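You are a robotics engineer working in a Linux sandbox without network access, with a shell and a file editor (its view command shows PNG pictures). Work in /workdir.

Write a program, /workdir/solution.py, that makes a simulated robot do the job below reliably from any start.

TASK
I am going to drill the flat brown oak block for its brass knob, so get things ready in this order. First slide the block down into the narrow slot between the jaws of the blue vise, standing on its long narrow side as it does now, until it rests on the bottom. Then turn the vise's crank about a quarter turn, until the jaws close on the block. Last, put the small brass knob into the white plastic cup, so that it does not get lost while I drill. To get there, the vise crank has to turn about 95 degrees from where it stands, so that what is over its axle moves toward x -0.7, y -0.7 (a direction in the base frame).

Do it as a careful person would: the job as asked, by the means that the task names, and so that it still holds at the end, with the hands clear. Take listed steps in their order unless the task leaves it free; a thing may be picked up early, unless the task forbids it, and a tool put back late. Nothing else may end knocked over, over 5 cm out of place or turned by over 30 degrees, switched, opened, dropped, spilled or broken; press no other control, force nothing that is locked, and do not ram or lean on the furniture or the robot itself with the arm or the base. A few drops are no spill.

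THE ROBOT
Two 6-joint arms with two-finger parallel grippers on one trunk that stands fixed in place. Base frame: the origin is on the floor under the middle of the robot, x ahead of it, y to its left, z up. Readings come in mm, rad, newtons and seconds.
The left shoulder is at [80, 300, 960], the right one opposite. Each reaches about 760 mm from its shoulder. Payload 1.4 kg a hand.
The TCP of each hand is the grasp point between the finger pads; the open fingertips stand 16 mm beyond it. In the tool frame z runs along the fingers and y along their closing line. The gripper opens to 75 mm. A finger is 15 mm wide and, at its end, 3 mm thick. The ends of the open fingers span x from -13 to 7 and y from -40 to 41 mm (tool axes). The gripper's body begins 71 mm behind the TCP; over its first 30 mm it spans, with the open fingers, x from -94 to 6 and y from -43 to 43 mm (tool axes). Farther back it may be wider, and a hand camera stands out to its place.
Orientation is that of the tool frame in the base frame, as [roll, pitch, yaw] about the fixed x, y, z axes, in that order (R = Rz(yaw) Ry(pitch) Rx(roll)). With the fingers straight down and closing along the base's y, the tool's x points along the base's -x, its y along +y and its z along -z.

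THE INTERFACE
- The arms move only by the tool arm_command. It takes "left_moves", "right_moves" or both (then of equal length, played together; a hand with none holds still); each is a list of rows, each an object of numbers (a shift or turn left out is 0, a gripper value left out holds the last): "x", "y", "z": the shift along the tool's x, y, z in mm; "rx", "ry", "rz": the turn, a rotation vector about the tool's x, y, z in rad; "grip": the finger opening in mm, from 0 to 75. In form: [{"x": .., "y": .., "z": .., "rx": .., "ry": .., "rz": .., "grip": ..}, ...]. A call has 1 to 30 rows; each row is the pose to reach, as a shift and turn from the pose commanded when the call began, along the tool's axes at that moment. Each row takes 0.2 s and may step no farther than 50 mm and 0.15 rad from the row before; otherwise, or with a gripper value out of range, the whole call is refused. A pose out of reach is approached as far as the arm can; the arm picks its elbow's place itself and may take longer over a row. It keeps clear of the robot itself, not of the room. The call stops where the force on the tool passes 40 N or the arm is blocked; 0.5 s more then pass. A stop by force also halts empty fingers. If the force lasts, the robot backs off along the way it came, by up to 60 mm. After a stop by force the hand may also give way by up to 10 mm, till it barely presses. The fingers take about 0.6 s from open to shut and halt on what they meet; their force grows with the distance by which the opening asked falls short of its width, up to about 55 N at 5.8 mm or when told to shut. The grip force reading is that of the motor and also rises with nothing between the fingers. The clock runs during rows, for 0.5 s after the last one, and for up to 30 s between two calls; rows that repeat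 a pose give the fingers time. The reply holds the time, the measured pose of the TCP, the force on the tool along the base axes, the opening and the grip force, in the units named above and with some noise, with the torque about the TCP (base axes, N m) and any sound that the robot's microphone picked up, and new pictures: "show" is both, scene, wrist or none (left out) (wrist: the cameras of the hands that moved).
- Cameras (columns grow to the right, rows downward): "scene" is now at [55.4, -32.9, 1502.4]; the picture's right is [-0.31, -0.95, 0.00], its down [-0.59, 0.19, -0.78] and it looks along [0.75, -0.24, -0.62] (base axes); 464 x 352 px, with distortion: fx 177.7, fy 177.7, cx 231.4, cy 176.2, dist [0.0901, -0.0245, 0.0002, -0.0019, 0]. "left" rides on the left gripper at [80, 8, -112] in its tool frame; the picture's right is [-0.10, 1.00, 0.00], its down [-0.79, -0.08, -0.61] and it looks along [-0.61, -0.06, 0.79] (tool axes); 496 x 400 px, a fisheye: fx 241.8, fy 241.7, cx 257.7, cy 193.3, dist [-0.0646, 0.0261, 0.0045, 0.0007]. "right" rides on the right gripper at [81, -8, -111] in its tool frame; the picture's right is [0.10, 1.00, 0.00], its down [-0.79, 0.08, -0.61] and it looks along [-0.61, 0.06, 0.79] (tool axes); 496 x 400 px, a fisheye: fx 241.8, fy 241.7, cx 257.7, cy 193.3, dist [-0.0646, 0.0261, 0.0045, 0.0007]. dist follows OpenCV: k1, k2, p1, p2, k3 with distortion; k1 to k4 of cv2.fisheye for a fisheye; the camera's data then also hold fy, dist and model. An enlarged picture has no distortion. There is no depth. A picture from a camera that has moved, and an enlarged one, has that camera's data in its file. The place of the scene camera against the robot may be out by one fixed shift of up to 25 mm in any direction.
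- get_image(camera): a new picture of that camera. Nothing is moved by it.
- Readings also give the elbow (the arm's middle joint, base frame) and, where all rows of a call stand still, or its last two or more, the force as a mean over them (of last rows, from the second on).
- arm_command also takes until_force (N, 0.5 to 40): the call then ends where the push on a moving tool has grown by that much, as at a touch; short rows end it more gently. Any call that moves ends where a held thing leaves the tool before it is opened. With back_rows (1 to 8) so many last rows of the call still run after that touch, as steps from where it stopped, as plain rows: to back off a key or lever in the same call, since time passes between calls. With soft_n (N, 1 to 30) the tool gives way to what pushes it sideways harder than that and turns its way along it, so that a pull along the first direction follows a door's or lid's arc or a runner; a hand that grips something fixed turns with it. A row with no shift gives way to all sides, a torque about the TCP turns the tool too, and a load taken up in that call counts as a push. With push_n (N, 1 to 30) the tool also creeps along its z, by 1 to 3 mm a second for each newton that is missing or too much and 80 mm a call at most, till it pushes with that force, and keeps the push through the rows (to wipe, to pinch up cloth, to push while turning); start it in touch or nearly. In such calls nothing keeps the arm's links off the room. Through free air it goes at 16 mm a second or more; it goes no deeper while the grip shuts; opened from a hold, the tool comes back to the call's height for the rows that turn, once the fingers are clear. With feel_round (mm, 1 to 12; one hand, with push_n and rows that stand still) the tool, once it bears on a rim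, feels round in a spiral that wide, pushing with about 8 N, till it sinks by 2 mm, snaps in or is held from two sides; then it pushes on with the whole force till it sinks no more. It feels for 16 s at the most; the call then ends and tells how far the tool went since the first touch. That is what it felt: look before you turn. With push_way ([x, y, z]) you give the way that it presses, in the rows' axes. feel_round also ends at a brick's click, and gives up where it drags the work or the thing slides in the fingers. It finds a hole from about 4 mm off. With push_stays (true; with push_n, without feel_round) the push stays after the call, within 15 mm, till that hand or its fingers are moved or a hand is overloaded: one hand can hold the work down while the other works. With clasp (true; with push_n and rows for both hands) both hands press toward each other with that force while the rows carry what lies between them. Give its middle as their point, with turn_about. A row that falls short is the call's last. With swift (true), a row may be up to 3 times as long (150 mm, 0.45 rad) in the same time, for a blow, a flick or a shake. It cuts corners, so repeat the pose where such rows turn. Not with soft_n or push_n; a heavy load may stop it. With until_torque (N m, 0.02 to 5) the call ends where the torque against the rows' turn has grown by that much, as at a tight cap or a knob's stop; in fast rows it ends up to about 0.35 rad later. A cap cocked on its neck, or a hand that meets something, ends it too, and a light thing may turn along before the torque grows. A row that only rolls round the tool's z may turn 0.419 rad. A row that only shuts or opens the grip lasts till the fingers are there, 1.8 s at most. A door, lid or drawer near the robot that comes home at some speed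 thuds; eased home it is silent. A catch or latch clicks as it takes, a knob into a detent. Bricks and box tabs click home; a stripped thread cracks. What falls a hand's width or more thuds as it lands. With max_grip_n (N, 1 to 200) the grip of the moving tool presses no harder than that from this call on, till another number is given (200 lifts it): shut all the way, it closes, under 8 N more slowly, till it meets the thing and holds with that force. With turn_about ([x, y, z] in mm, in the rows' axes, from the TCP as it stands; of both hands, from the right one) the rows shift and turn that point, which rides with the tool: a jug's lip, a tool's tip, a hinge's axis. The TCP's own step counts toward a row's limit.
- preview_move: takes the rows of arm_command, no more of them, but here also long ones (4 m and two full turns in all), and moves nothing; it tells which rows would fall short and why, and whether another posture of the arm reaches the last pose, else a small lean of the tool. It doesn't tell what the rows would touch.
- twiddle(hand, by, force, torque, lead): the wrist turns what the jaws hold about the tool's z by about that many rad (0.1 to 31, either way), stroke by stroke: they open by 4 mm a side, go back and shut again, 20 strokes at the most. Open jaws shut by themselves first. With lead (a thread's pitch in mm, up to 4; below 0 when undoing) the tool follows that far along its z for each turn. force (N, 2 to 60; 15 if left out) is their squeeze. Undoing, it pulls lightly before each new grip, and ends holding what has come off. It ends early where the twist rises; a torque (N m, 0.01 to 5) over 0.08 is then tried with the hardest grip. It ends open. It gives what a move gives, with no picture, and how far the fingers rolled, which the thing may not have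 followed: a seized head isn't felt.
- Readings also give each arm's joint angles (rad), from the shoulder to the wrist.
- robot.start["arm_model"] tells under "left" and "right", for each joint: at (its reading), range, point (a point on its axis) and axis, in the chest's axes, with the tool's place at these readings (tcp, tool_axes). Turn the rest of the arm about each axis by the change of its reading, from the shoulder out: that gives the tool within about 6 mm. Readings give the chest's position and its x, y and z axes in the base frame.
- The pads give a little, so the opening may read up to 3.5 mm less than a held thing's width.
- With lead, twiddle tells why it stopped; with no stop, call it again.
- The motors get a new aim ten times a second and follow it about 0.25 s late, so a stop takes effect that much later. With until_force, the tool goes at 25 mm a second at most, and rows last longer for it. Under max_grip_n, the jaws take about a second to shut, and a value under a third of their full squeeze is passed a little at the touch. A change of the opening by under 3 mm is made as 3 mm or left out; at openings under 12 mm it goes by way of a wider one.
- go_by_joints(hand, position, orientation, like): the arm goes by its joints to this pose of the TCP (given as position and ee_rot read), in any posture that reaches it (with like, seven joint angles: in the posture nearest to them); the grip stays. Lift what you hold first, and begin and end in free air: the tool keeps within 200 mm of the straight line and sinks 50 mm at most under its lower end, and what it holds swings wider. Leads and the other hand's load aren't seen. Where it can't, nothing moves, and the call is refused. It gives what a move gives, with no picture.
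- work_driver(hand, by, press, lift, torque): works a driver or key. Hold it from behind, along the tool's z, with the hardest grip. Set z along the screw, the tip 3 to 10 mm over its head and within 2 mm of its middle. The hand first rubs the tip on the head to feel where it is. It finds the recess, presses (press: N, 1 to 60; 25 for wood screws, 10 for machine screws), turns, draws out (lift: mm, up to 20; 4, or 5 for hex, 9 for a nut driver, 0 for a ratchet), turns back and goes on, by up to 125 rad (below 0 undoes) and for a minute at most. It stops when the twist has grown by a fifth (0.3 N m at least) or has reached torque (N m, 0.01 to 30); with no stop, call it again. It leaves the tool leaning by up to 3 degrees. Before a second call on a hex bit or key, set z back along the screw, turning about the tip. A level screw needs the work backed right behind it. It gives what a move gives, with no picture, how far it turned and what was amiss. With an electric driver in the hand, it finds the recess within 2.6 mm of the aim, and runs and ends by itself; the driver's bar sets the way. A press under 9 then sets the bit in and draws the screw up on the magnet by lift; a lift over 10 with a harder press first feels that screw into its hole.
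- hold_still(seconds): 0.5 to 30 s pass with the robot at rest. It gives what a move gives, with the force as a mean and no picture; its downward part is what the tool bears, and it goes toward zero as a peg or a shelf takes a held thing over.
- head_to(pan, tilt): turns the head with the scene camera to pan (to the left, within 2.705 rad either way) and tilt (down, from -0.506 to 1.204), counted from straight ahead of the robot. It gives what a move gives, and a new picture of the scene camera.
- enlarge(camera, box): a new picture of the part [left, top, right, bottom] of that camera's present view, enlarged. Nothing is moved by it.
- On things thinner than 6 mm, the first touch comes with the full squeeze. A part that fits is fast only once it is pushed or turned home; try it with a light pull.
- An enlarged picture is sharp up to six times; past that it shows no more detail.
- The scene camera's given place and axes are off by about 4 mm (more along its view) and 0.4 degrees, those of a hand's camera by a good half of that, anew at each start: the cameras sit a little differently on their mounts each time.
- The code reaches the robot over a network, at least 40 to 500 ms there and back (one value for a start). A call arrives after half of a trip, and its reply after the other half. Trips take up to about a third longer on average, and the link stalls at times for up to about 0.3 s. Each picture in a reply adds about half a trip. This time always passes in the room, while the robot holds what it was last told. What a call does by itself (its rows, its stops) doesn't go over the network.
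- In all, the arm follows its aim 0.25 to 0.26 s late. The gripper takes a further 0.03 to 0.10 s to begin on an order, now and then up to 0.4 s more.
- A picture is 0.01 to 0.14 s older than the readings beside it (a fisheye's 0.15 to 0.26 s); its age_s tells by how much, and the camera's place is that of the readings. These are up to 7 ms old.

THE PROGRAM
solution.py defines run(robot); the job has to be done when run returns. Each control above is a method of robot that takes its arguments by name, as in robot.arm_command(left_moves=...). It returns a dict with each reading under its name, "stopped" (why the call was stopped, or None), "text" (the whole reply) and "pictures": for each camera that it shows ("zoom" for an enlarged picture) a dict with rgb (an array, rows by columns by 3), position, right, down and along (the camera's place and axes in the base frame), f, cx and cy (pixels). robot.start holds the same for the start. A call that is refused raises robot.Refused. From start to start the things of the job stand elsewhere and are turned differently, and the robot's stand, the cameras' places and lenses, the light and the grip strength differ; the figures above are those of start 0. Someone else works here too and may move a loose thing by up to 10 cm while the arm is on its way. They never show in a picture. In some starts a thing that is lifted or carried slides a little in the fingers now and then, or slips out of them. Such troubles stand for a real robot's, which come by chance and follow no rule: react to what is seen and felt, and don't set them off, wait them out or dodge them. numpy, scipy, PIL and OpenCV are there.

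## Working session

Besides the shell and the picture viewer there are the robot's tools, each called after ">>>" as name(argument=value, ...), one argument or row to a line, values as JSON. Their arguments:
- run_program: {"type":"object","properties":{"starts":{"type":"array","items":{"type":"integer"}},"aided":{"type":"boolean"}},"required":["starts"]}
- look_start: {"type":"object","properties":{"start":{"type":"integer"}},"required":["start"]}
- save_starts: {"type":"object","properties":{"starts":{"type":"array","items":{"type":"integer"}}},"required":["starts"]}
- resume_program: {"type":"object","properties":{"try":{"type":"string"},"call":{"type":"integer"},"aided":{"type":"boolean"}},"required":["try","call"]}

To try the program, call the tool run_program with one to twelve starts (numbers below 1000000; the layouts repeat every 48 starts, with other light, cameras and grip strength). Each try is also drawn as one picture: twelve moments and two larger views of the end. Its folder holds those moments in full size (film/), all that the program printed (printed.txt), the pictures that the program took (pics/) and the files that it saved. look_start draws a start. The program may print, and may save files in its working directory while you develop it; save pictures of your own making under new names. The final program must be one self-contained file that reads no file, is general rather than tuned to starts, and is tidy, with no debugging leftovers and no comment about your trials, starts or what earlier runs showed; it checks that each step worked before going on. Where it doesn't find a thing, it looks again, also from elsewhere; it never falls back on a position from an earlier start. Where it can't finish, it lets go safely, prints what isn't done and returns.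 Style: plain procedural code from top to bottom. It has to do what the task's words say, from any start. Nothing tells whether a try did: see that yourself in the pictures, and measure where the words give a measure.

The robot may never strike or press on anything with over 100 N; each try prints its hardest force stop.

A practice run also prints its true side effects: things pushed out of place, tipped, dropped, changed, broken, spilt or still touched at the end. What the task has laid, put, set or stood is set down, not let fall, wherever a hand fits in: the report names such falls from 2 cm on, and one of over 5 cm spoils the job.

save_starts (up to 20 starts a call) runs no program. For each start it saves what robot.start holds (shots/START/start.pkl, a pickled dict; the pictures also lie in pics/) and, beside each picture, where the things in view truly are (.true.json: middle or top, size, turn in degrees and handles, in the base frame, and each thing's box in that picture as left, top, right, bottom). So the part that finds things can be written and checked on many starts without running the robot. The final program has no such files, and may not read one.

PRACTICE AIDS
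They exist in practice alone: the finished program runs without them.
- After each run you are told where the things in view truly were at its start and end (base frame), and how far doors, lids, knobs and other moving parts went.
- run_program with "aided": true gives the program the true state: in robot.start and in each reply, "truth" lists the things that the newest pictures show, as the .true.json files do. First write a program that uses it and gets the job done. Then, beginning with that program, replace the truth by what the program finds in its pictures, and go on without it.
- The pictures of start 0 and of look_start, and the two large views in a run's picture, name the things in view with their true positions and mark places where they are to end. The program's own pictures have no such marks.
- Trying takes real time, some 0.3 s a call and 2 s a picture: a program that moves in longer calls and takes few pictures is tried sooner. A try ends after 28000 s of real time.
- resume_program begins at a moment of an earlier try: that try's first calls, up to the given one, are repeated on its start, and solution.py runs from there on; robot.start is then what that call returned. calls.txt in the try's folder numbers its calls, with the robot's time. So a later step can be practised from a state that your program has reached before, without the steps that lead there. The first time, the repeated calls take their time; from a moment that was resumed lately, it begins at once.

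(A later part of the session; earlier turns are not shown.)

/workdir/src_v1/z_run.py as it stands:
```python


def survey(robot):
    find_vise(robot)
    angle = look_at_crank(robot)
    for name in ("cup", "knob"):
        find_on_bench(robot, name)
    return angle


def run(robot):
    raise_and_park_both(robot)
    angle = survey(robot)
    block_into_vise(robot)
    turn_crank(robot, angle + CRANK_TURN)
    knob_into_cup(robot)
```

```bash
cd /workdir && ls && wc -l src/*.py && cat src/e_arm.py
```

```text
__pycache__
build.sh
dev.py
dev2.py
e1.py
e10.py
e11.py
e12.py
e13.py
e14.py
e2.py
e20.py
e21.py
e22.py
e23.py
e24.py
e25.py
e3.py
e4.py
e5.py
e6.py
e7.py
e8.py
e9.py
hooks.py
kin.py
lay.py
lg.sh
lib.py
m.png
mont.py
pics
r2.py
runs
shots
solution.py
src
src_v1
st.sh
start0
sub.py
sumrun.sh
t1.py
t10.py
t11.py
t12.py
t13.py
t14.py
t15.py
t2.py
t3.py
t4.py
t5.py
t6.py
t7.py
t8.py
t9.py
tab.py
vfit.pkl
vfit.py
vfit2.pkl
vfit2.py
vfit3.pkl
vfit3.py
vfit4.pkl
vfit4.py
vfit5.pkl
vfit5.py
vis.py
vm.py
   69 src/a_geom.py
   59 src/b_shapes.py
  207 src/c_vision.py
  147 src/d_scene.py
  367 src/e_arm.py
  275 src/f_block.py
  114 src/g_crank.py
  104 src/h_knob.py
   74 src/z_run.py
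 1416 total

# ---------------------------------------------------------------- the arms

SIDE = {"left": 1, "right": -1}
JOINT_LOW = np.array([-2.57, -1.52, 0.25, -1.52, 0.1, -2.04])
JOINT_HIGH = np.array([3.0, 2.04, 3.04, 1.52, 3.04, 2.04])
COMMAND_LOW, COMMAND_HIGH = JOINT_LOW + (0.02, 0.02, 0.11, 0.02, 0.02, 0.02), JOINT_HIGH - 0.02
JOINT_FRICTION = np.array([2.5, 8, 7, 4.5, 3.5, 2.5]) / 1000
JOINT_STIFFNESS = np.array([80, 80, 80, 10, 10, 10])
WRIST = np.array([-44, 0, -166.3])
UPPER_ARM, FOREARM = 264, 252.3

# For each arm: error is how far the hand truly lies from its reading (a shift, and a turn about the wrist);
# lag is how far each joint rests from its command apart from friction; way is the side friction holds it on.
# command is the pose last commanded; adrift is set where the robot has cut a command short.
arms = {hand: dict(error=np.zeros(6), lag=np.zeros(6), way=np.zeros(6), held=None, adrift=False) for hand in SIDE}


def chain(hand, q):
    """The places of elbow, end of the forearm and wrist, and the tool's pose, at these joint angles."""
    side = SIDE[hand]
    plane = shift(60, 300 * side, 960) @ turn(-side * q[0] * Z)
    slopes = np.array([np.pi / 2 - q[1], 1.811 - q[1] - q[2], np.pi / 2 - q[1] - q[2] - q[3]])
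    links = np.c_[np.cos(slopes), np.zeros(3), np.sin(slopes)] * [[UPPER_ARM], [FOREARM], [74]]
    places = 20 * X + np.cumsum(links, axis=0)
    wrist = turn(-(slopes[2] + np.pi / 2) * Y) @ turn(side * (q[4] - np.pi / 2) * X) @ turn(side * q[5] * Z)
    return apply(plane, places), plane @ shift(places[2]) @ wrist @ turn(np.pi * Y) @ shift(-WRIST)


def read_joints(hand, pose):
    """The joint angles at which the tool reads this pose, and how much reach is left there in mm."""
    side = SIDE[hand]
    wrist = apply(pose, WRIST) - (60, 300 * side, 960)
    local = turn(-heading(wrist) * Z) @ pose
    slope, swing = np.arctan2(local[2, 2], local[0, 2]), np.arcsin(np.clip(local[1, 2], -1, 1))
    roll = heading((turn(-swing * X) @ turn((slope + np.pi / 2) * Y) @ local @ turn(np.pi * Y))[:3, 0])
    out, up = np.hypot(*wrist[:2]) - 20 - 74 * np.cos(slope), wrist[2] - 74 * np.sin(slope)
    bend = np.arccos(np.clip((out ** 2 + up ** 2 - UPPER_ARM ** 2 - FOREARM ** 2) / (2 * UPPER_ARM * FOREARM), -1, 1))
    lean = np.pi / 2 - np.arctan2(up, out) - np.arctan2(FOREARM * np.sin(bend), UPPER_ARM + FOREARM * np.cos(bend))
    elbow = bend + 1.811 - np.pi / 2
    q = np.array([-side * heading(wrist), lean, elbow, wrap(np.pi / 2 - lean - elbow - slope),
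                  np.pi / 2 + side * swing, side * roll])
    room = np.delete(np.minimum(q - JOINT_LOW, JOINT_HIGH - q), 2).min()
    return q, min(UPPER_ARM + FOREARM - np.hypot(out, up), 150 * room)


def from_shoulder(pose):
    """The heading from the right shoulder to a pose."""
    return heading(pose[:3, 3] - (60, -300, 0))


def with_error(pose, error):
    return shift(error[:3]) @ turned(pose, error[3:], WRIST)


def joints_for(hand, pose):
    """Like read_joints, for the pose that the tool is truly to have."""
    return read_joints(hand, with_error(pose, -arms[hand]["error"]))


def tool_at(hand, q):
    return with_error(chain(hand, q)[1], arms[hand]["error"])


def tool_pose(hand):
    return tool_at(hand, arms[hand]["q"])


def note(reply):
    for hand, arm in arms.items():
        arm["read"] = shift(reply[hand + "_position"]) @ turn(Rotation.from_euler("xyz", reply[hand + "_ee_rot"]).as_rotvec())
        arm["q"] = np.delete(reply[hand + "_joint angles"], 2)
        arm["opening"] = reply[hand + "_gripper_width"]
        arm["force"] = np.array(reply[hand + "_contact_force"])
    return reply


def forget_held(hand):
    name, seat = arms[hand]["held"]
    arms[hand]["held"], world[name] = None, tool_pose(hand) @ seat
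    return name


def row_of(step):
    return dict(zip(("x", "y", "z", "rx", "ry", "rz"), np.r_[step[:3, 3], turn_of(step)].tolist()))


def force_lag(hand, q, point, force):
    """How far the joints have to be commanded ahead for a point of the tool to exert a force."""
    here = apply(chain(hand, q)[1], point)
    levers = np.array([apply(chain(hand, q + 1e-4 * axis)[1], point) - here for axis in np.eye(6)]) / 1e-4
    return levers @ force / 1000 / JOINT_STIFFNESS


def send(robot, hand, commands, **options):
    """Command joint angles one after another. Raises Trouble if the robot stops on the way."""
    arm = arms[hand]
    poses = [arm["command"]]
    for q in commands:
        start, end = poses[-1], chain(hand, q)[1]
        rows = int(max(norm((end - start)[:3, 3]) / 45, norm(turn_of(inv(start) @ end)) / 0.14)) + 1
        poses += [between(start, end, (row + 1) / rows) for row in range(rows)]
    for first in range(1, len(poses), 30):
        batch = poses[first:first + 30]
        rows = [row_of(inv(arm["command"]) @ pose) for pose in batch]
        reply = note(robot.arm_command(**{hand + "_moves": rows}, **options))
        stopped = reply["stopped"]
        arm["command"] = arm["read"] if stopped else batch[-1]
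        arm["adrift"] = not stopped and (arm["adrift"] or "out of reach" in reply["text"])
        if stopped:
            arm["lag"], arm["way"] = np.zeros(6), np.zeros(6)
        if arm["held"] and (arm["opening"] < 8 or "left the tool" in (stopped or "")):
            raise Trouble(f"the {forget_held(hand)} has slipped out of the fingers")
        if stopped:
            raise Trouble(stopped)


def follow(robot, hand, path, free=True, **options):
    """Move through joint angles, commanding ahead for load and friction. In free air the lag is learnt anew."""
    arm = arms[hand]
    commands = []
    for step, q in zip(np.diff([arm["q"]] + list(path), axis=0), path):
        arm["way"] = np.clip(arm["way"] + step / 0.003, -1, 1)
        commands.append(np.clip(q + arm["lag"] + JOINT_FRICTION * arm["way"], COMMAND_LOW, COMMAND_HIGH))
    send(robot, hand, commands, **options)
    if free:
        arm["lag"] = np.clip(commands[-1] - arm["q"] - JOINT_FRICTION * arm["way"], -0.1, 0.1)


def move(robot, hand, goal, step=25, within=3.0, tries=2, free=True, **options):
    """Take the tool straight to a pose, and correct until it reads within so many mm of it."""
    for _ in range(tries):
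        start = tool_pose(hand)
        rows = int(max(norm((goal - start)[:3, 3]), 250 * norm(turn_of(inv(start) @ goal))) / step) + 1
        path = [joints_for(hand, between(start, goal, (row + 1) / rows)) for row in range(rows)]
        if path[-1][1] < -6:
            raise Trouble("a pose is out of the arm's reach")
        follow(robot, hand, [q for q, _ in path], free, **options)
        miss = inv(goal) @ tool_pose(hand)
        if max(norm(miss[:3, 3]), 80 * norm(turn_of(miss))) < within:
            break


def set_grip(robot, hand, opening, **options):
    arm = arms[hand]
    if note(robot.arm_command(**{hand + "_moves": [{"grip": float(opening)}]}, **options))["stopped"]:
        arm["command"] = arm["read"]
    return arm["opening"]


def open_fingers(robot, hand, opening):
    for _ in range(4):
        if set_grip(robot, hand, opening) > opening - 4:
            return
    raise Trouble("the fingers do not open")


# ---------------------------------------------------------------- keeping clear

def hand_balls(hand, opening):
    """Balls (x, y, z, radius) that enclose fingers, gripper and camera."""
    finger = [(-3, 1, 10, 7), (-5, 3, -4, 11), (-7, 6, -24, 13), (-26, 6, -24, 13),
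              (-8, 9, -48, 15), (-42, 9, -44, 15), (-76, 9, -54, 16)]
    balls = [(x, side * (opening / 2 + y), z, r) for x, y, z, r in finger for side in (-1, 1)]
    balls += [(x, y, -82, 19) for x in (-11, -44, -77) for y in (-42, 0, 42)]
    balls += [(-44, 0, -130, 42), (-44, 0, -170, 45), (-95, 0, -125, 24), (20, 0, -125, 12), (50, 0, -125, 12)]
    return np.array(balls + [(82, 8 * SIDE[hand], -117, 16)], float)


def obstacles(apart=(), bench=True):
    """Boxes (inverse pose, low corner, high corner) round the furniture and the things that are known."""
    top = BENCH_IN_VISE
    fixed = [((-61, -55, 7), (61, 55, JAW_TOP)), ((-69, -34, -58), (134, 34, 29)),
             ((0, -72, top), (156, 72, top + 18)), ((-173, -11, -39), (-60, 11, -17))]
    if bench:
        fixed += [((BENCH_EDGE, -1200, top - 42), (700, 120, top)), ((-15, -1200, -900), (700, 120, top)),
                  ((270, -1200, top), (700, 120, top + 230)), ((-130, 135, -900), (700, 700, top + 15))]
    boxes = [(inv(world["vise"]), low, high) for low, high in fixed]
    loose = {"crank": [((-224, -11, 64), (-158, 11, 86)), ((-170, -6, 0), (-157, 6, 70))],
             "block": [(-BLOCK_HALF, BLOCK_HALF)], "knob": [((-15, -15, -14), (15, 15, 14))],
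             "cup": [((-42, -24, -50), (42, 24, 50)), ((-24, -42, -50), (24, 42, 50)), ((-34, -34, -50), (34, 34, 50))]}
    boxes += [(inv(world[name]), low, high) for name in loose if name in world and name not in apart
              for low, high in loose[name]]
    return [np.array(part, float) for part in zip(*boxes)]


def gap(points, boxes):
    """Each point's distance from the nearest box."""
    poses, low, high = boxes
    local = points @ poses[:, :3, :3].transpose(0, 2, 1) + poses[:, None, :3, 3]
    return norm(np.maximum(np.maximum(low[:, None] - local, local - high[:, None]), 0), axis=2).min(axis=0)


def clearance(hand, q, boxes, opening=75, fingers=True):
    """How far hand and forearm stay from the boxes at these joint angles."""
    places, pose = chain(hand, q)
    balls = hand_balls(hand, opening)[0 if fingers else 14:]
    links = np.vstack([np.linspace(places[0], places[1], 4), places[1:].mean(axis=0)]) + arms[hand]["error"][:3]
    points = np.vstack([apply(with_error(pose, arms[hand]["error"]), balls[:, :3]), links])
    return (gap(points, boxes) - np.r_[balls[:, 3], np.full(len(links), 45)]).min()


def leeway(hand, poses, boxes, **hand_state):
    """The least of clearance and spare reach over some poses."""
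    least = np.inf
    for pose in poses:
        q, spare = joints_for(hand, pose)
        least = min(least, spare if spare < 0 else min(spare, clearance(hand, q, boxes, **hand_state)))
    return least


def go_by_joints(robot, hand, q):
    """Command joint angles outright, which also makes the commanded pose known again."""
    arm, pose = arms[hand], chain(hand, np.clip(q, COMMAND_LOW, COMMAND_HIGH))[1]
    angles = Rotation.from_matrix(pose[:3, :3]).as_euler("xyz")
    reply = note(robot.go_by_joints(hand=hand, position=pose[:3, 3].tolist(), orientation=angles.tolist(),
                                    like=np.insert(q, 2, 0).tolist()))
    arm.update(command=arm["read"] if reply["stopped"] else pose, lag=np.zeros(6), way=np.zeros(6), adrift=False)


def travel(robot, hand, goal):
    """Go to joint angles by a way that is raised as far as it takes to pass well clear of everything."""
    if arms[hand]["adrift"]:
        go_by_joints(robot, hand, arms[hand]["q"])
    start, boxes = arms[hand]["q"], obstacles()
    ways = []
    for rise in (0, 0.08, 0.16, 0.26, 0.38):
        lift = np.array([0, -rise, 0, rise, 0, 0])
        stops = [start, start + lift, goal + lift, goal] if rise else [start, goal]
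        path = np.vstack([np.linspace(a, b, int(np.abs((b - a) * (1.5, 1.3, 1, 0.7, 0.7, 0.6)).max() / 0.075) + 2)[1:]
                          for a, b in zip(stops, stops[1:])])
        room = np.array([clearance(hand, q, boxes) for q in path])
        ways.append((np.maximum(45 - room, 0).max() + 0.1 * np.maximum(45 - room, 0).sum() + 10 * rise, path))
    follow(robot, hand, min(ways, key=lambda way: way[0])[1])
    if arms[hand]["adrift"]:
        go_by_joints(robot, hand, goal)


def park_pose(hand):
    return shift(230, 520 * SIDE[hand], 1050) @ tool(0.9 * SIDE[hand], 0.3)


def is_parked(hand):
    return norm((arms[hand]["read"] - park_pose(hand))[:3, 3]) < 60


def park(robot, hand):
    if not is_parked(hand):
        travel(robot, hand, read_joints(hand, park_pose(hand))[0])


def withdraw(robot, hand, rise, back):
    """Take the hand up, then back along its fingers, and park it."""
    start = tool_pose(hand)
    raised = shift(rise * Z) @ start @ shift(0, 0, -0.3 * rise)
    poses = [between(start, raised, share) for share in (0.25, 0.5, 0.75, 1)]
    poses += [raised @ shift(0, 0, -share * back) for share in (0.15, 0.35, 0.65, 1)]
    follow(robot, hand, [joints_for(hand, pose)[0] for pose in poses])
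    park(robot, hand)


def raise_and_park_both(robot):
    if is_parked("left") and is_parked("right"):
        return
    rises = {hand + "_moves": [row_of(shift(arm["read"][2, :3] * rise)) for rise in (40, 80, 120, 150)]
             for hand, arm in arms.items()}
    robot.arm_command(**rises)
    for hand in arms:
        go_by_joints(robot, hand, read_joints(hand, park_pose(hand))[0])


# ---------------------------------------------------------------- looking with a hand's camera

BENCH_TOP = [box(COVER, (BENCH_EDGE, -1000, BENCH_IN_VISE - 40), (600, 110, BENCH_IN_VISE - 1))]


def sight(robot, hand, name, first=False, overhead=False):
    """Fit a thing and the vise in the hand's picture, and with overhead in the head camera's too.

    This corrects the hand's error and the thing's pose, or how it sits in the hand if it is held.
    Returns whether the thing was seen about where it was expected; if not, nothing is changed.
    """
    arm = arms[hand]
    carried, seat = arm["held"] or (None, None)
    views = [view_of(robot.get_image(camera=hand)["pictures"][hand])]
    mount, read = inv(arm["read"]) @ views[0]["pose"], chain(hand, arm["q"])[1]
    if overhead:
        views.append(close_up(robot, [tool_pose(hand)[:3, 3], world["vise"][:3, 3] + 30 * Z], 75))
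    others = [key for key in ("block", "knob", "cup") if key != name and (key in world or key == carried)]
    shapes = [SHAPES[name], VISE, hand_shape(arm["opening"]), BENCH_TOP] + [covering(SHAPES[key]) for key in others]

    def layout(x):
        pose = with_error(read, arm["error"] + x[:6])
        if name == carried:
            thing = pose @ turn(x[9:]) @ seat @ shift(x[6:9])
        elif name == "crank":
            thing = shift(x[6:9]) @ world[name] @ turn(x[9] * X)
        else:
            thing = shift(x[6:9]) @ turned(world[name], x[9] * Z * has_heading(name, world[name]))
        rest = [pose @ seat if key == carried else world[key] for key in others]
        return [pose @ mount] + [view["pose"] for view in views[1:]], [thing, world["vise"], pose, world["vise"]] + rest

    spread = [14, 14, 14, 0.05, 0.05, 0.05] if first else [4, 4, 4, 0.015, 0.015, 0.015]
    if name == carried:
        spread += [12, 1.5, 6, 0.05, 0.2, 0.05] if first else [4, 1.5, 4, 0.025, 0.08, 0.025]
    else:
        spread += [0.7, 0.7, 0.7, 0.08 if first else 0.03] if name == "crank" else [3, 3, 1.5, 0.03]
    x, support = fit(views, shapes, layout, spread, blurs=(8, 4) if first else (5,))
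    cameras, poses = layout(x)
    vise_shows = np.sum(outline(views[0], shapes, inv(cameras[0]) @ np.array(poses))["body"] == 1) > 30
    thing, vise = max(support[0, 0], support[:, 0].mean()), support[0, 1]
    if (thing < 0.6 or vise < 0.4) if vise_shows else thing < 0.7:
        return False
    arm["error"] = arm["error"] + x[:6]
    if name == carried:
        arm["held"] = name, inv(poses[2]) @ poses[0]
    else:
        world[name] = poses[0]
    return True


def must_see(robot, hand, name, first=False, overhead=False):
    if not (sight(robot, hand, name, first, overhead) or sight(robot, hand, name, True, overhead)):
        raise Trouble(f"the {name} is not where it was")


def close_in(robot, hand, name, poses, opening):
    """Bring the open hand through three poses that are given from a thing, and look at the thing from each."""
    far, near, last = poses
    set_grip(robot, hand, opening)
    travel(robot, hand, joints_for(hand, world[name] @ far)[0])
    must_see(robot, hand, name, first=True)
    move(robot, hand, world[name] @ near)
    must_see(robot, hand, name)
    for _ in range(3):
        move(robot, hand, world[name] @ last, step=12, within=1.5, tries=3)
        must_see(robot, hand, name)
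        miss = norm((inv(world[name] @ last) @ tool_pose(hand))[:3, 3])
        if miss < 2.2:
            break
    if miss > 8:
        raise Trouble(f"the hand does not get to the {name}")


def eye_over_bench(robot, swing):
    """Hold the right hand high over the bench. Returns its camera's view, placed by the vise if that shows."""
    toward = from_shoulder(world["vise"] @ shift(120, -280)) + swing
    pose = shift(60, -300, bench_height() + 200) @ turn(toward * Z) @ shift(380) @ tool(-swing, 0.45)
    travel(robot, "right", joints_for("right", pose)[0])
    view = view_of(robot.get_image(camera="right")["pictures"]["right"])

    def correction(x):
        return with_error(arms["right"]["read"], x) @ inv(arms["right"]["read"])

    x, support = fit([view], [VISE], lambda x: ([correction(x) @ view["pose"]], [world["vise"]]), [14] * 3 + [0.05] * 3)
    x = x if support[0, 0] > 0.4 else arms["right"]["error"]
    return dict(view, pose=correction(x) @ view["pose"], correction=correction(x), hand="right")


def find_on_bench(robot, name):
    """Look for a loose thing with the head, again more closely, and then with the hand from two sides."""
    if search_bench(robot, name) or search_bench(robot, name, parts=3):
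        return
    found = any(search_bench(robot, name, eye_over_bench(robot, swing), parts=3) for swing in (-0.3, 0.3))
    park(robot, "right")
    if not found:
        raise Trouble(f"the {name} is not to be seen")
```

```bash
cd /workdir && cat src/h_knob.py src/z_run.py && cat e25.py && cat build.sh
```

```text
# ---------------------------------------------------------------- the knob

PINCH = np.array([2, 0, 11])
KNOB_OPENING, CUP_OPENING = 56, 42


def knob_poses():
    """The tool's poses, from the knob, on the way to a pinch of its thick part: as steep as the arm can reach."""
    knob = world["knob"]
    pinch = apply(knob, (0, 0, -7))
    plans = []
    for askew, pitch in itertools.product(rad((0, 15, -15, 30, -30, 45, -45)), rad((25, 32, 39, 46, 52))):
        grip = shift(pinch) @ tool(from_shoulder(knob) + askew, pitch) @ shift(-PINCH)
        poses = [shift(rise * Z) @ grip @ shift(0, 0, -back) for rise, back in ((70, 40), (25, 15), (5, 0), (-7, 0))]
        room = min(leeway("right", poses, obstacles(["knob"]), fingers=False),
                   leeway("right", poses, obstacles(["knob"], bench=False), opening=KNOB_OPENING))
        oblique = abs(knob[:3, 2] @ grip[:3, 1] * (knob[:3, 2] @ np.cross(Z, grip[:3, 1])))
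        plans.append((min(room, 22) - 10 * abs(askew) - 5 * pitch - 25 * oblique, [inv(knob) @ pose for pose in poses]))
    rating, poses = best_of(plans)
    if rating < -20:
        raise Trouble("the knob can't be gripped where it is")
    return poses


def take_knob(robot):
    """Go down round the knob until the fingertips rest on the bench, and lift it."""
    *approach, grip = knob_poses()
    close_in(robot, "right", "knob", approach, KNOB_OPENING)
    move(robot, "right", world["knob"] @ grip, step=4, tries=1, free=False)
    must_see(robot, "right", "knob")
    grasp(robot, "knob", 10, 38)
    move(robot, "right", shift(20 * Z) @ tool_pose("right") @ shift(0, 0, -15), step=8, tries=1)


def room_in_cup(pose):
    """How far the hand stays from the cup's wall, for a pose from the cup's middle."""
    balls = hand_balls("right", CUP_OPENING)
    x, y, z = apply(pose, balls[:, :3]).T
    wall = np.clip(z, -50, 50)
    return (np.hypot(np.hypot(x, y) - 39 - 0.06 * wall, z - wall) - balls[:, 3]).min()


def cup_entry():
    """The tool's poses, from the cup, over the rim and as deep inside as the hand fits."""
    cup, boxes = world["cup"], obstacles(["cup"])
    entries = []
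    for pitch, ahead in itertools.product(rad(np.arange(20, 91, 5)), (0, 5, 10)):
        over = shift(0, 0, 50 + 32) @ turn(from_shoulder(cup) * Z) @ shift(ahead) @ tool(0, pitch) @ shift(-PINCH)
        if room_in_cup(over) > 8:
            poses = (shift(0, 0, -depth) @ over for depth in range(0, 100, 4))
            inside = list(itertools.takewhile(lambda pose: room_in_cup(pose) > 7, poses))[-1]
            room = leeway("right", [cup @ over, cup @ inside], boxes)
            if room > 5:
                entries.append((2 * min(room, 15) - inside[2, 3] - 0.3 * ahead, (over, inside)))
    if not entries:
        raise Trouble("the cup is out of reach")
    return best_of(entries)[1]


def lower_into_cup(robot):
    over, inside = cup_entry()
    start, goal = tool_pose("right"), world["cup"] @ over
    before = shift(-70 * turn(from_shoulder(goal) * Z)[:3, 0] + 15 * Z) @ goal
    if leeway("right", [between(start, before, share) for share in (0.2, 0.4, 0.6, 0.8)], obstacles(), opening=35) < 20:
        raised = before.copy()
        raised[:3, 3] = start[0, 3], start[1, 3], before[2, 3] + 15
        move(robot, "right", raised, step=18, tries=1)
    move(robot, "right", before, step=18)
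    must_see(robot, "right", "cup", first=True)
    over, inside = cup_entry()
    move(robot, "right", world["cup"] @ over, step=15, within=2)
    must_see(robot, "right", "cup")
    move(robot, "right", world["cup"] @ between(over, inside, 0.6), step=8, within=2)
    move(robot, "right", world["cup"] @ inside, step=6, tries=1)
    if norm((held_pose() - world["cup"])[:2, 3]) > 22:
        raise Trouble("the knob is not over the cup's opening")
    bear(-1)
    let_go(robot, CUP_OPENING)
    move(robot, "right", shift(15 * Z) @ world["cup"] @ over, step=10, tries=1)
    move(robot, "right", before, tries=1)
    park(robot, "right")


def knob_is_in_cup(robot):
    """Whether the knob was last known within the cup's rim, and is not to be seen on the bench."""
    last = world.pop("knob", None)
    find_on_bench(robot, "cup")
    if last is None or norm((last - world["cup"])[:2, 3]) > 35 or search_bench(robot, "knob"):
        return False
    world["knob"] = last
    return True


def knob_into_cup(robot):
    """One go at the knob, unless it is in the cup already. Returns whether it is in."""
    if knob_is_in_cup(robot):
        return True
    if not arms["right"]["held"]:
        find_on_bench(robot, "knob")
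        take_knob(robot)
    lower_into_cup(robot)
    return knob_is_in_cup(robot)


# ---------------------------------------------------------------- the job

def put_back(robot):
    """Set what the right hand holds down where it was taken from."""
    place, here = arms["right"]["taken at"], held_pose()
    near = norm((here - place)[:2, 3]) < 40 or here[2, 3] < place[2, 3] + 35
    height = place[2, 3] + 20 if near else in_slot(0, JAW_TOP + 14)[2, 3]
    for pose in (here, place):
        goal = shift(0, 0, height - pose[2, 3]) @ pose @ inv(arms["right"]["held"][1])
        while joints_for("right", goal)[1] < 0:
            goal = shift(-5 * world["vise"][:3, 1]) @ goal
        move(robot, "right", goal, step=15, tries=1)
    set_down(robot, place)
    let_go(robot)


def clear_hands(robot, keep):
    """Back out of the work and park. The hand sets down what it holds unless that is the thing to keep."""
    for hand, arm in arms.items():
        if arm["held"] and arm["held"][0] != keep:
            put_back(robot)
        if not is_parked(hand):
            if not arm["held"]:
                open_fingers(robot, hand, max(arm["opening"], 50))
            withdraw(robot, hand, 40 if hand == "right" else 0, 70)
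        if not arm["held"]:
            arm["error"] = np.zeros(6)


def recover(robot, keep=None):
    for _ in range(3):
        try:
            return clear_hands(robot, keep)
        except (Trouble, robot.Refused) as trouble:
            print("While clearing the hands:", trouble)


def persist(robot, step, tries):
    """Repeat a step until it reports success."""
    for left in range(tries - 1, -1, -1):
        try:
            if step(robot):
                return True
        except (Trouble, robot.Refused) as trouble:
            print("Trouble:", trouble)
            recover(robot, keep="knob" if left else None)
    return False


def survey(robot):
    raise_and_park_both(robot)
    find_vise(robot)
    world["crank goal"] = look_at_crank(robot) + CRANK_TURN
    for name in ("cup", "knob"):
        search_bench(robot, name)
    return True


def run(robot):
    note(robot.start)
    for arm in arms.values():
        arm["command"] = arm["read"]
    steps = [("the block is not in the vise", block_into_vise, 9),
             ("the crank is not turned", lambda robot: turn_crank(robot, world["crank goal"]), 4),
             ("the knob is not in the cup", knob_into_cup, 6)]
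    if persist(robot, survey, 3):
        while steps and persist(robot, *steps[0][1:]):
            steps.pop(0)
    undone = [complaint for complaint, _, _ in steps]
    if not undone and not block_is_in_slot(robot):
        undone = ["the block is no longer in the vise"]
    print("Not done: " + ", ".join(undone) + "." if undone else "Done.")
def _run(robot):
    note(robot.start); ims=[]
    def shot():
        r=robot.get_image(camera='right'); ims.append(cv2.resize(np.asarray(r['pictures']['right']['rgb'])[90:260,170:350,::-1],None,fx=2.2,fy=2.2,interpolation=cv2.INTER_CUBIC))
        z=robot.enlarge(camera='scene',box=[220,170,310,240]); cv2.imwrite('z%d.png'%len(ims),np.asarray(z['pictures']['zoom']['rgb'])[:,:,::-1])
    shot(); print(arms['right']['read'][:3,3],np.degrees(np.arccos(-arms['right']['read'][2,2])))
    for g in (38,32,28,22,0):
        r=note(robot.arm_command(right_moves=[{'grip':g}]*2,max_grip_n=200)); print(g,r['right_gripper_width'],r['right_position'],r['right_contact_force'],TR['cabinet knob']['centre']); shot()
    cv2.imwrite('seq.png',np.vstack([np.hstack(ims[:3]),np.hstack(ims[3:])]))
#!/bin/bash
cd /workdir; cat src/[a-z]_*.py > solution.py; [ "$1" = final ] || cat hooks.py $1 >> solution.py; python3 -m py_compile solution.py && wc -l solution.py
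```

```bash
cd /workdir && cat src/f_block.py src/g_crank.py
```

```text
# ---------------------------------------------------------------- holding things in the right hand

WEIGHTS = {"block": 1.5, "knob": 0.8}


def held_pose():
    return tool_pose("right") @ arms["right"]["held"][1]


def bear(share):
    """Allow for the hand taking up (1) or being relieved of (-1) the weight of what it holds."""
    arm = arms["right"]
    name, seat = arm["held"]
    arm["lag"] = arm["lag"] + force_lag("right", arm["q"], seat[:3, 3], share * WEIGHTS[name] * Z)


def grasp(robot, name, narrowest, widest):
    arm = arms["right"]
    if not narrowest < set_grip(robot, "right", 0, max_grip_n=200) < widest:
        raise Trouble(f"the fingers did not close on the {name}")
    pose, thing = tool_pose("right"), world.pop(name)
    if name == "block":
        thing = turned(thing, wrap(heading(pose[:3, 1]) - heading(thing[:3, 1])) * Z)
    seat = inv(pose) @ thing
    seat[1, 3] = 0
    arm["held"], arm["taken at"] = (name, seat), pose @ seat
    bear(1)


def carry(robot, goal, **options):
    move(robot, "right", goal @ inv(arms["right"]["held"][1]), **options)


def set_down(robot, place):
    """Lower the held thing onto its place until that bears it."""
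    carry(robot, shift(5 * Z) @ place, step=8, within=2)
    bear(-1)
    carry(robot, shift(-3 * Z) @ place, step=3, tries=1, free=False)


def let_go(robot, opening=55):
    open_fingers(robot, "right", opening)
    forget_held("right")


# ---------------------------------------------------------------- the block

END_GRIP = shift(-44, 0, 31.5)
# Places across the slot and slants in it, from flush with the fixed jaw to the one that takes the least reach.
SEATS = [(7, 0), (3, 0), (0, 0), (-4, 0), (-2.5, rad(2)), (-1.2, rad(4)), (0, rad(6))]
FLOOR_HALF = 19


def ends_of(block):
    """The standing block's two level frames, x along its length."""
    return [shift(block[:3, 3]) @ turn((heading(block[:3, 0]) + half) * Z) for half in (0, np.pi)]


def in_slot(short, height, across=0.0, askew=0.0):
    """The block's pose so far short of the slot's middle, so high over its floor and so far toward the fixed jaw."""
    return world["vise"] @ shift(across, -short, BLOCK_HALF[2] + height) @ turn((np.pi / 2 - askew) * Z)


def slot_grip():
    """The tool's pose on the block with which the arm reaches the slot: level, on the top strip of the near end."""
    grips = [END_GRIP @ tool(0, rad(pitch)) for pitch in (88, 92, 96)]
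    return max(grips, key=lambda grip: min(read_joints("right", in_slot(8, 0) @ grip)[1], 15))


def approach_of(grip):
    """Poses relative to the block on the way to a grip: two to look from, and the grip."""
    if grip[2, 2] > -0.2:
        return [shift(-85, 0, 35) @ grip, shift(-45, 0, 3) @ grip, grip]
    return [shift(0, 0, 55) @ grip @ shift(0, 0, -45), shift(0, 0, 20) @ grip @ shift(0, 0, -30), grip]


def opening_for(grip):
    return min(75, 58 + 40 * abs(heading(grip[:3, 2])))


def grip_leeway(block, grip):
    poses = [block @ pose for pose in approach_of(grip)] + [shift(25 * Z) @ block @ grip]
    return leeway("right", poses, obstacles(["block"]), opening=opening_for(grip))


def block_room(poses):
    """How far the standing block stays from the vise and the other things at these poses."""
    corners = [(x, y, -20) for x in (-50, -25, 0, 25, 50) for y in (-15, 15)]
    return gap(np.vstack([apply(pose, corners) for pose in poses]), obstacles(["block"], bench=False)).min()


def straddle(askew, pitch, back, depth):
    """A grip so deep over the block's top and so far back from its middle, and how far the open fingers stay from it."""
    sunk = (depth + 7 * np.sin(pitch)) / np.cos(pitch)
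    grip = shift(-back, 0, BLOCK_HALF[2] - depth) @ turn(askew * Z)
    grip = grip @ shift(np.clip(np.sin(pitch) * (sunk - 24) / 2, 0, min(15, 38 - back))) @ tool(0, pitch)
    pads = [(x, side * opening_for(grip) / 2, z) for side in (-1, 1) for x in (-13, 7) for z in range(16, -57, -8)]
    block = np.eye(4)[None], -BLOCK_HALF[None], BLOCK_HALF[None]
    grips = [grip @ shift(0, -aside * askew, 0) for aside in (0, 7, 14)]
    return best_of((gap(apply(grip, pads), block).min(), grip) for grip in grips)


def squared(grip):
    """Where the block gets to, from where it stood, as the fingers close on it askew."""
    askew = heading(grip[:3, 2])
    return turned(shift(0, grip[1, 3]), askew * Z, (grip[0, 3], 0, 0)) @ shift(15 * abs(askew))


def slanting_grip(block):
    """The rating of the best slanting grip on the block's top, the block's frame for it, and the grip."""
    grips = [(-np.inf, None, None)]
    for askew, pitch, back, depth in itertools.product(rad((0, 10, -10, 20, -20, 28, -28, 35, -35, 42, -42)),
                                                       rad((20, 30, 40, 48, 55, 62, 70, 78)), (0, 12, 25, 38), (15, 8, 3)):
        room, grip = straddle(askew, pitch, back, depth)
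        cost = 20 * abs(askew) + back / depth + (0.25 + abs(askew)) * (15 - depth) + 2 * max(8 - room, 0)
        for end in ends_of(block):
            if room > 4 and 20 - cost > best_of(grips)[0] and joints_for("right", end @ grip)[1] > 5:
                spare = min(grip_leeway(end, grip), 2 * block_room([end @ squared(grip)]) + 4, 20)
                grips.append((spare - cost - 5 * max(6 - spare, 0), end, grip))
    return best_of(grips)


def turning_place(end, grip):
    """Where to set the block down from a slanting grip so that the level grip fits."""
    vise, level, boxes = world["vise"], slot_grip(), obstacles(["block"])
    square = turned(grip, -heading(grip[:3, 2]) * Z)
    here = inv(vise) @ end
    places = []
    for along, yaw in itertools.product(np.arange(-380, -140, 20), rad((-10, 5, 20, 35, 45))):
        place = vise @ shift(30, along, here[2, 3]) @ turn(yaw * Z)
        way = [shift(20 * Z) @ between(end, place, share) for share in (0.25, 0.5, 0.75)] + [place]
        room = min(grip_leeway(place, level), grip_leeway(place, square) + 5, block_room(way),
                   leeway("right", [pose @ square for pose in way], boxes) + 10)
        places.append((min(room, 25) - 0.03 * abs(along - here[1, 3]) - 4 * norm(turn_of(inv(end) @ place)), place))
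    return best_of(places)[1]


def take_block(robot, end, grip):
    world["block"] = end
    close_in(robot, "right", "block", approach_of(grip), opening_for(grip))
    grasp(robot, "block", 26, 33)


def turn_block(robot, end, grip):
    """Lift the block a little and stand it so that one end faces the arm."""
    place = turning_place(end, grip)
    take_block(robot, end, grip)
    carry(robot, shift(20 * Z) @ ends_of(held_pose())[0], step=10, tries=1)
    carry(robot, shift(20 * Z) @ place, step=18, tries=1)
    arms["right"]["taken at"] = place
    must_see(robot, "right", "block", overhead=True)
    set_down(robot, place)
    let_go(robot)
    withdraw(robot, "right", 50, 30)


def pushing_plan():
    """The block's frame, and the closed hand's poses from it, that swing the block's +x end away from the arm."""
    plans = []
    for end, pitch, swing in itertools.product(ends_of(world["block"]), rad((45, 52, 60)), rad((30, 20))):
        radial = wrap(from_shoulder(end) - heading(end[:3, 0]))
        side = np.sign(radial)
        swung = [turned(np.eye(4), side * angle * Z, (-50, 0, 0)) for angle in np.linspace(0, swing, 4)]
        hand = shift(0, 0, -10) @ tool(radial, pitch) @ shift(5, 0, -16)
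        start = shift(38, -side * 32) @ hand
        approach = [shift(0, 0, 50) @ start @ shift(0, 0, -45), shift(0, 0, 15) @ start @ shift(0, 0, -20), start]
        stroke = [shift(apply(pose, (38, -side * 15, 0))) @ hand for pose in swung]
        room = min(leeway("right", [end @ pose for pose in approach + stroke], obstacles(["block"]), opening=0),
                   3 * block_room([end @ pose for pose in swung]) - 15)
        plans.append((min(room, 15) - 10 * (abs(radial) - swing), end, approach, stroke))
    return best_of(plans)


def push_block_round(robot):
    """Swing a block that stands broadside to the arm, with a low push of the fingertips near one end."""
    rating, world["block"], approach, stroke = pushing_plan()
    if rating < -15:
        raise Trouble("the block can't be reached where it stands")
    close_in(robot, "right", "block", approach, 0)
    path = [world["block"] @ pose for pose in approach[-1:] + stroke]
    follow(robot, "right", [joints_for("right", between(a, b, share))[0] for a, b in zip(path, path[1:])
                            for share in (0.25, 0.5, 0.75, 1)], free=False)
    move(robot, "right", path[1], step=10, tries=1)
    withdraw(robot, "right", 70, 20)


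def spare_reach(block):
    return joints_for("right", block @ inv(arms["right"]["held"][1]))[1]


def nearest_in_reach(least, height, *seat):
    """The block's pose at this height that is as little short of the slot's middle as the arm allows."""
    poses = [in_slot(short, height, *seat) for short in range(least, 80, 2)]
    return next((pose for pose in poses if spare_reach(pose) > 4), poses[-1])


def align_in_slot(robot, least, height, within):
    for _ in range(4):
        goal = nearest_in_reach(least, height)
        carry(robot, goal, step=10, within=within / 2)
        must_see(robot, "right", "block", overhead=True)
        corners = apply(inv(goal) @ held_pose(), [(x, 0, -BLOCK_HALF[2]) for x in (-50, 50)])
        if np.abs(corners[:, 1]).max() < within:
            return
    if np.abs(corners[:, 1]).max() > 2 * within:
        raise Trouble("the block can't be lined up with the slot")


def seat_in_slot(robot):
    """Bring the block's middle over the slot's short floor, and lower it until it rests there."""
    for _ in range(4):
        seat = next((seat for seat in SEATS if spare_reach(in_slot(4, 5, *seat)) > 4), SEATS[-1])
        carry(robot, nearest_in_reach(0, 6, *seat), step=5, tries=1, free=False)
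        must_see(robot, "right", "block", overhead=True)
        if abs((inv(in_slot(0, 0)) @ held_pose())[0, 3]) < FLOOR_HALF - 9:
            break
    bear(-1)
    for depth in (3, 6, 9):
        carry(robot, nearest_in_reach(0, -depth, *seat), step=3, tries=1, free=False)
        must_see(robot, "right", "block", overhead=True)
        along, _, height = (inv(in_slot(0, 0)) @ held_pose())[:3, 3]
        if height < 2.5 and abs(along) < FLOOR_HALF - 3:
            return
    if height > 8 or abs(along) > FLOOR_HALF - 3:
        raise Trouble("the block does not come to rest on the slot's floor")


def slide_into_slot(robot):
    start = ends_of(held_pose())[0]
    over = in_slot(110, JAW_TOP + 14)
    carry(robot, shift(0, 0, 40) @ start, step=12, tries=1)
    carry(robot, shift(0, 0, over[2, 3] - start[2, 3]) @ start, step=20, tries=1)
    carry(robot, over, step=20)
    must_see(robot, "right", "block", first=True, overhead=True)
    align_in_slot(robot, 35, JAW_TOP + 10, 2.5)
    align_in_slot(robot, 20, 40, 3)
    align_in_slot(robot, 0, 14, 3)
    seat_in_slot(robot)
    let_go(robot)
    withdraw(robot, "right", 20, 70)


def block_is_in_slot(robot):
    """Whether the head camera sees the block standing on the bottom of the slot."""
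    view = close_up(robot, world["vise"][:3, 3] + 30 * Z, 110)
    support, pose = best_of(fit_level(view, "block", in_slot(short, 0, across), (4, 4, 2, 0.05))
                            for short in (0, 12) for across in (-2, 4))
    along, across, height = (inv(in_slot(0, 0)) @ pose)[:3, 3]
    if support < 0.7 or abs(along) > FLOOR_HALF + 3 or abs(across) > 10 or abs(height) > 6:
        return False
    world["block"] = pose
    return True


def block_into_vise(robot):
    """One go at the block: stand it in the slot, or else make it easier to take. Returns whether it is in."""
    if block_is_in_slot(robot):
        return True
    find_on_bench(robot, "block")
    if abs(world["block"][2, 2]) < 0.9:
        raise Trouble("the block has fallen over")
    grip = slot_grip()
    end = max(ends_of(world["block"]), key=lambda end: grip_leeway(end, grip))
    if grip_leeway(end, grip) > 12:
        take_block(robot, end, grip)
        slide_into_slot(robot)
        return block_is_in_slot(robot)
    rating, end, grip = slanting_grip(world["block"])
    if rating > -3 or rating > pushing_plan()[0]:
        turn_block(robot, end, grip)
    else:
        push_block_round(robot)
    return False


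# ---------------------------------------------------------------- the crank

CRANK_TURN, CRANK_SLACK = rad(95), rad(7)
CRANK_PULL, CRANK_DRAG = 27, 0.12
HANDLE = shift(-196, 0, CRANK_RADIUS)


def look_at_crank(robot):
    """Note the crank's pose as the head camera sees it, and return its angle from straight up."""
    for margin in (50, 110):
        view = close_up(robot, apply(world["vise"], [(-190, -90, -110), (-190, 90, 60)]), margin)
        support, angle = best_of(crank_in(view, guess) for guess in rad(np.arange(-180, 180, 30)))
        if support > 0.6:
            world["crank"] = crank_pose(world["vise"], angle)
            return wrap(angle)
    raise Trouble("the crank is not to be seen")


def hand_angle():
    """How far round the crank's axle the left hand is from straight above it."""
    _, y, z = (inv(world["vise"] @ AXLE) @ tool_pose("left"))[:3, 3]
    return np.arctan2(-y, z)


def crank_grip(start, end):
    """The left tool's pose on the crank: fingers as straight along the handle as the arm can keep through the turn."""
    boxes = obstacles(["crank"])
    for pitch in rad((82, 75)):
        grip = HANDLE @ turn(-np.pi / 4 * X) @ tool(0, pitch)
        poses = [crank_pose(world["vise"], angle) @ shift(-back) @ grip
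                 for angle in np.linspace(start, end, 5) for back in (0, 50)]
        if leeway("left", poses, boxes, opening=50) > 28:
            break
    return grip


def lead_handle(robot, grip, angles, pulls):
    """Lead the handle through these angles while pulling along it with these forces."""
    path = []
    for angle, pull in np.broadcast(angles, pulls):
        crank = crank_pose(world["vise"], angle)
        q = joints_for("left", crank @ grip)[0]
        path.append(q + force_lag("left", q, (0, 0, 0), -pull * crank[:3, :3] @ (1, CRANK_DRAG, 0)))
    follow(robot, "left", path, free=False)


def grip_on_handle():
    return inv(crank_pose(world["vise"], hand_angle())) @ tool_pose("left")


def reading_ahead(robot):
    """How far the loaded hand's reading runs ahead of the crank, as the hand's camera shows."""
    error, read = arms["left"]["error"], hand_angle()
    world["crank"] = crank_pose(world["vise"], read - rad(4))
    sight(robot, "left", "crank", first=True)
    arms["left"]["error"] = error
    return read - turn_of(inv(world["vise"]) @ world["crank"])[0]


def wind(robot, goal):
    """Turn the gripped crank on. A steady pull takes up the spindle's play, so that the jaw follows without jumping."""
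    arm, axle = arms["left"], world["vise"][:3, 0]
    grip, aim, pull, ahead = grip_on_handle(), hand_angle(), CRANK_PULL - 3, None
    lead_handle(robot, grip, aim, np.linspace(0, pull, 13)[1:])
    for _ in range(40):
        if ahead is None and hand_angle() > goal - rad(9):
            ahead = reading_ahead(robot)
        rest = goal + (ahead or 0) - hand_angle()
        if rest < rad(0.7) or aim > hand_angle() + rad(20) or arm["adrift"]:
            break
        grip = between(grip, grip_on_handle(), 0.6)
        lack = CRANK_PULL - arm["force"] @ axle
        pulls = np.linspace(pull, np.clip(pull + 0.6 * lack, 15, 40), 5)[1:]
        stretch = 0 if lack > 5 and pull < 40 else np.clip(rest, rad(1.5), rad(6.4))
        lead_handle(robot, grip, aim + stretch * np.linspace(0.25, 1, 4), pulls)
        aim, pull = aim + stretch, pulls[-1]
    lead_handle(robot, grip, aim, np.linspace(pull, np.clip(pull - arm["force"] @ axle, 0, 10), 16)[1:])


def nudge(robot, goal):
    """Push a shaking crank on in short steps, with its handle loose between the fingers."""
    grip, aim = grip_on_handle(), hand_angle()
    while aim < goal + rad(10) and hand_angle() < goal:
        lead_handle(robot, grip, aim + rad(np.arange(1, 7)), 0)
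        aim += rad(6)


def turn_crank(robot, goal):
    """One go at the crank, unless it is there already. Returns whether it has reached the goal angle."""
    arm, angle = arms["left"], look_at_crank(robot)
    if wrap(goal - angle) < CRANK_SLACK:
        return True
    grip = crank_grip(angle, goal)
    close_in(robot, "left", "crank", [grip @ shift(0, 0, -back) for back in (95, 50, 0)], 60)
    if not 17 < set_grip(robot, "left", 0, max_grip_n=200) < 25:
        raise Trouble("the fingers did not close on the crank's handle")
    lag = arm["lag"]
    for _ in range(4):
        try:
            wind(robot, goal + rad(2))
            break
        except Trouble as stop:
            arm["lag"] = lag
            if "blocked" not in str(stop):
                open_fingers(robot, "left", 34)
                nudge(robot, goal)
                break
    open_fingers(robot, "left", 55)
    world["crank"] = crank_pose(world["vise"], hand_angle())
    move(robot, "left", shift(-58 * world["vise"][:3, 0]) @ tool_pose("left"), step=12, tries=1)
    park(robot, "left")
    return wrap(goal - look_at_crank(robot)) < CRANK_SLACK
```

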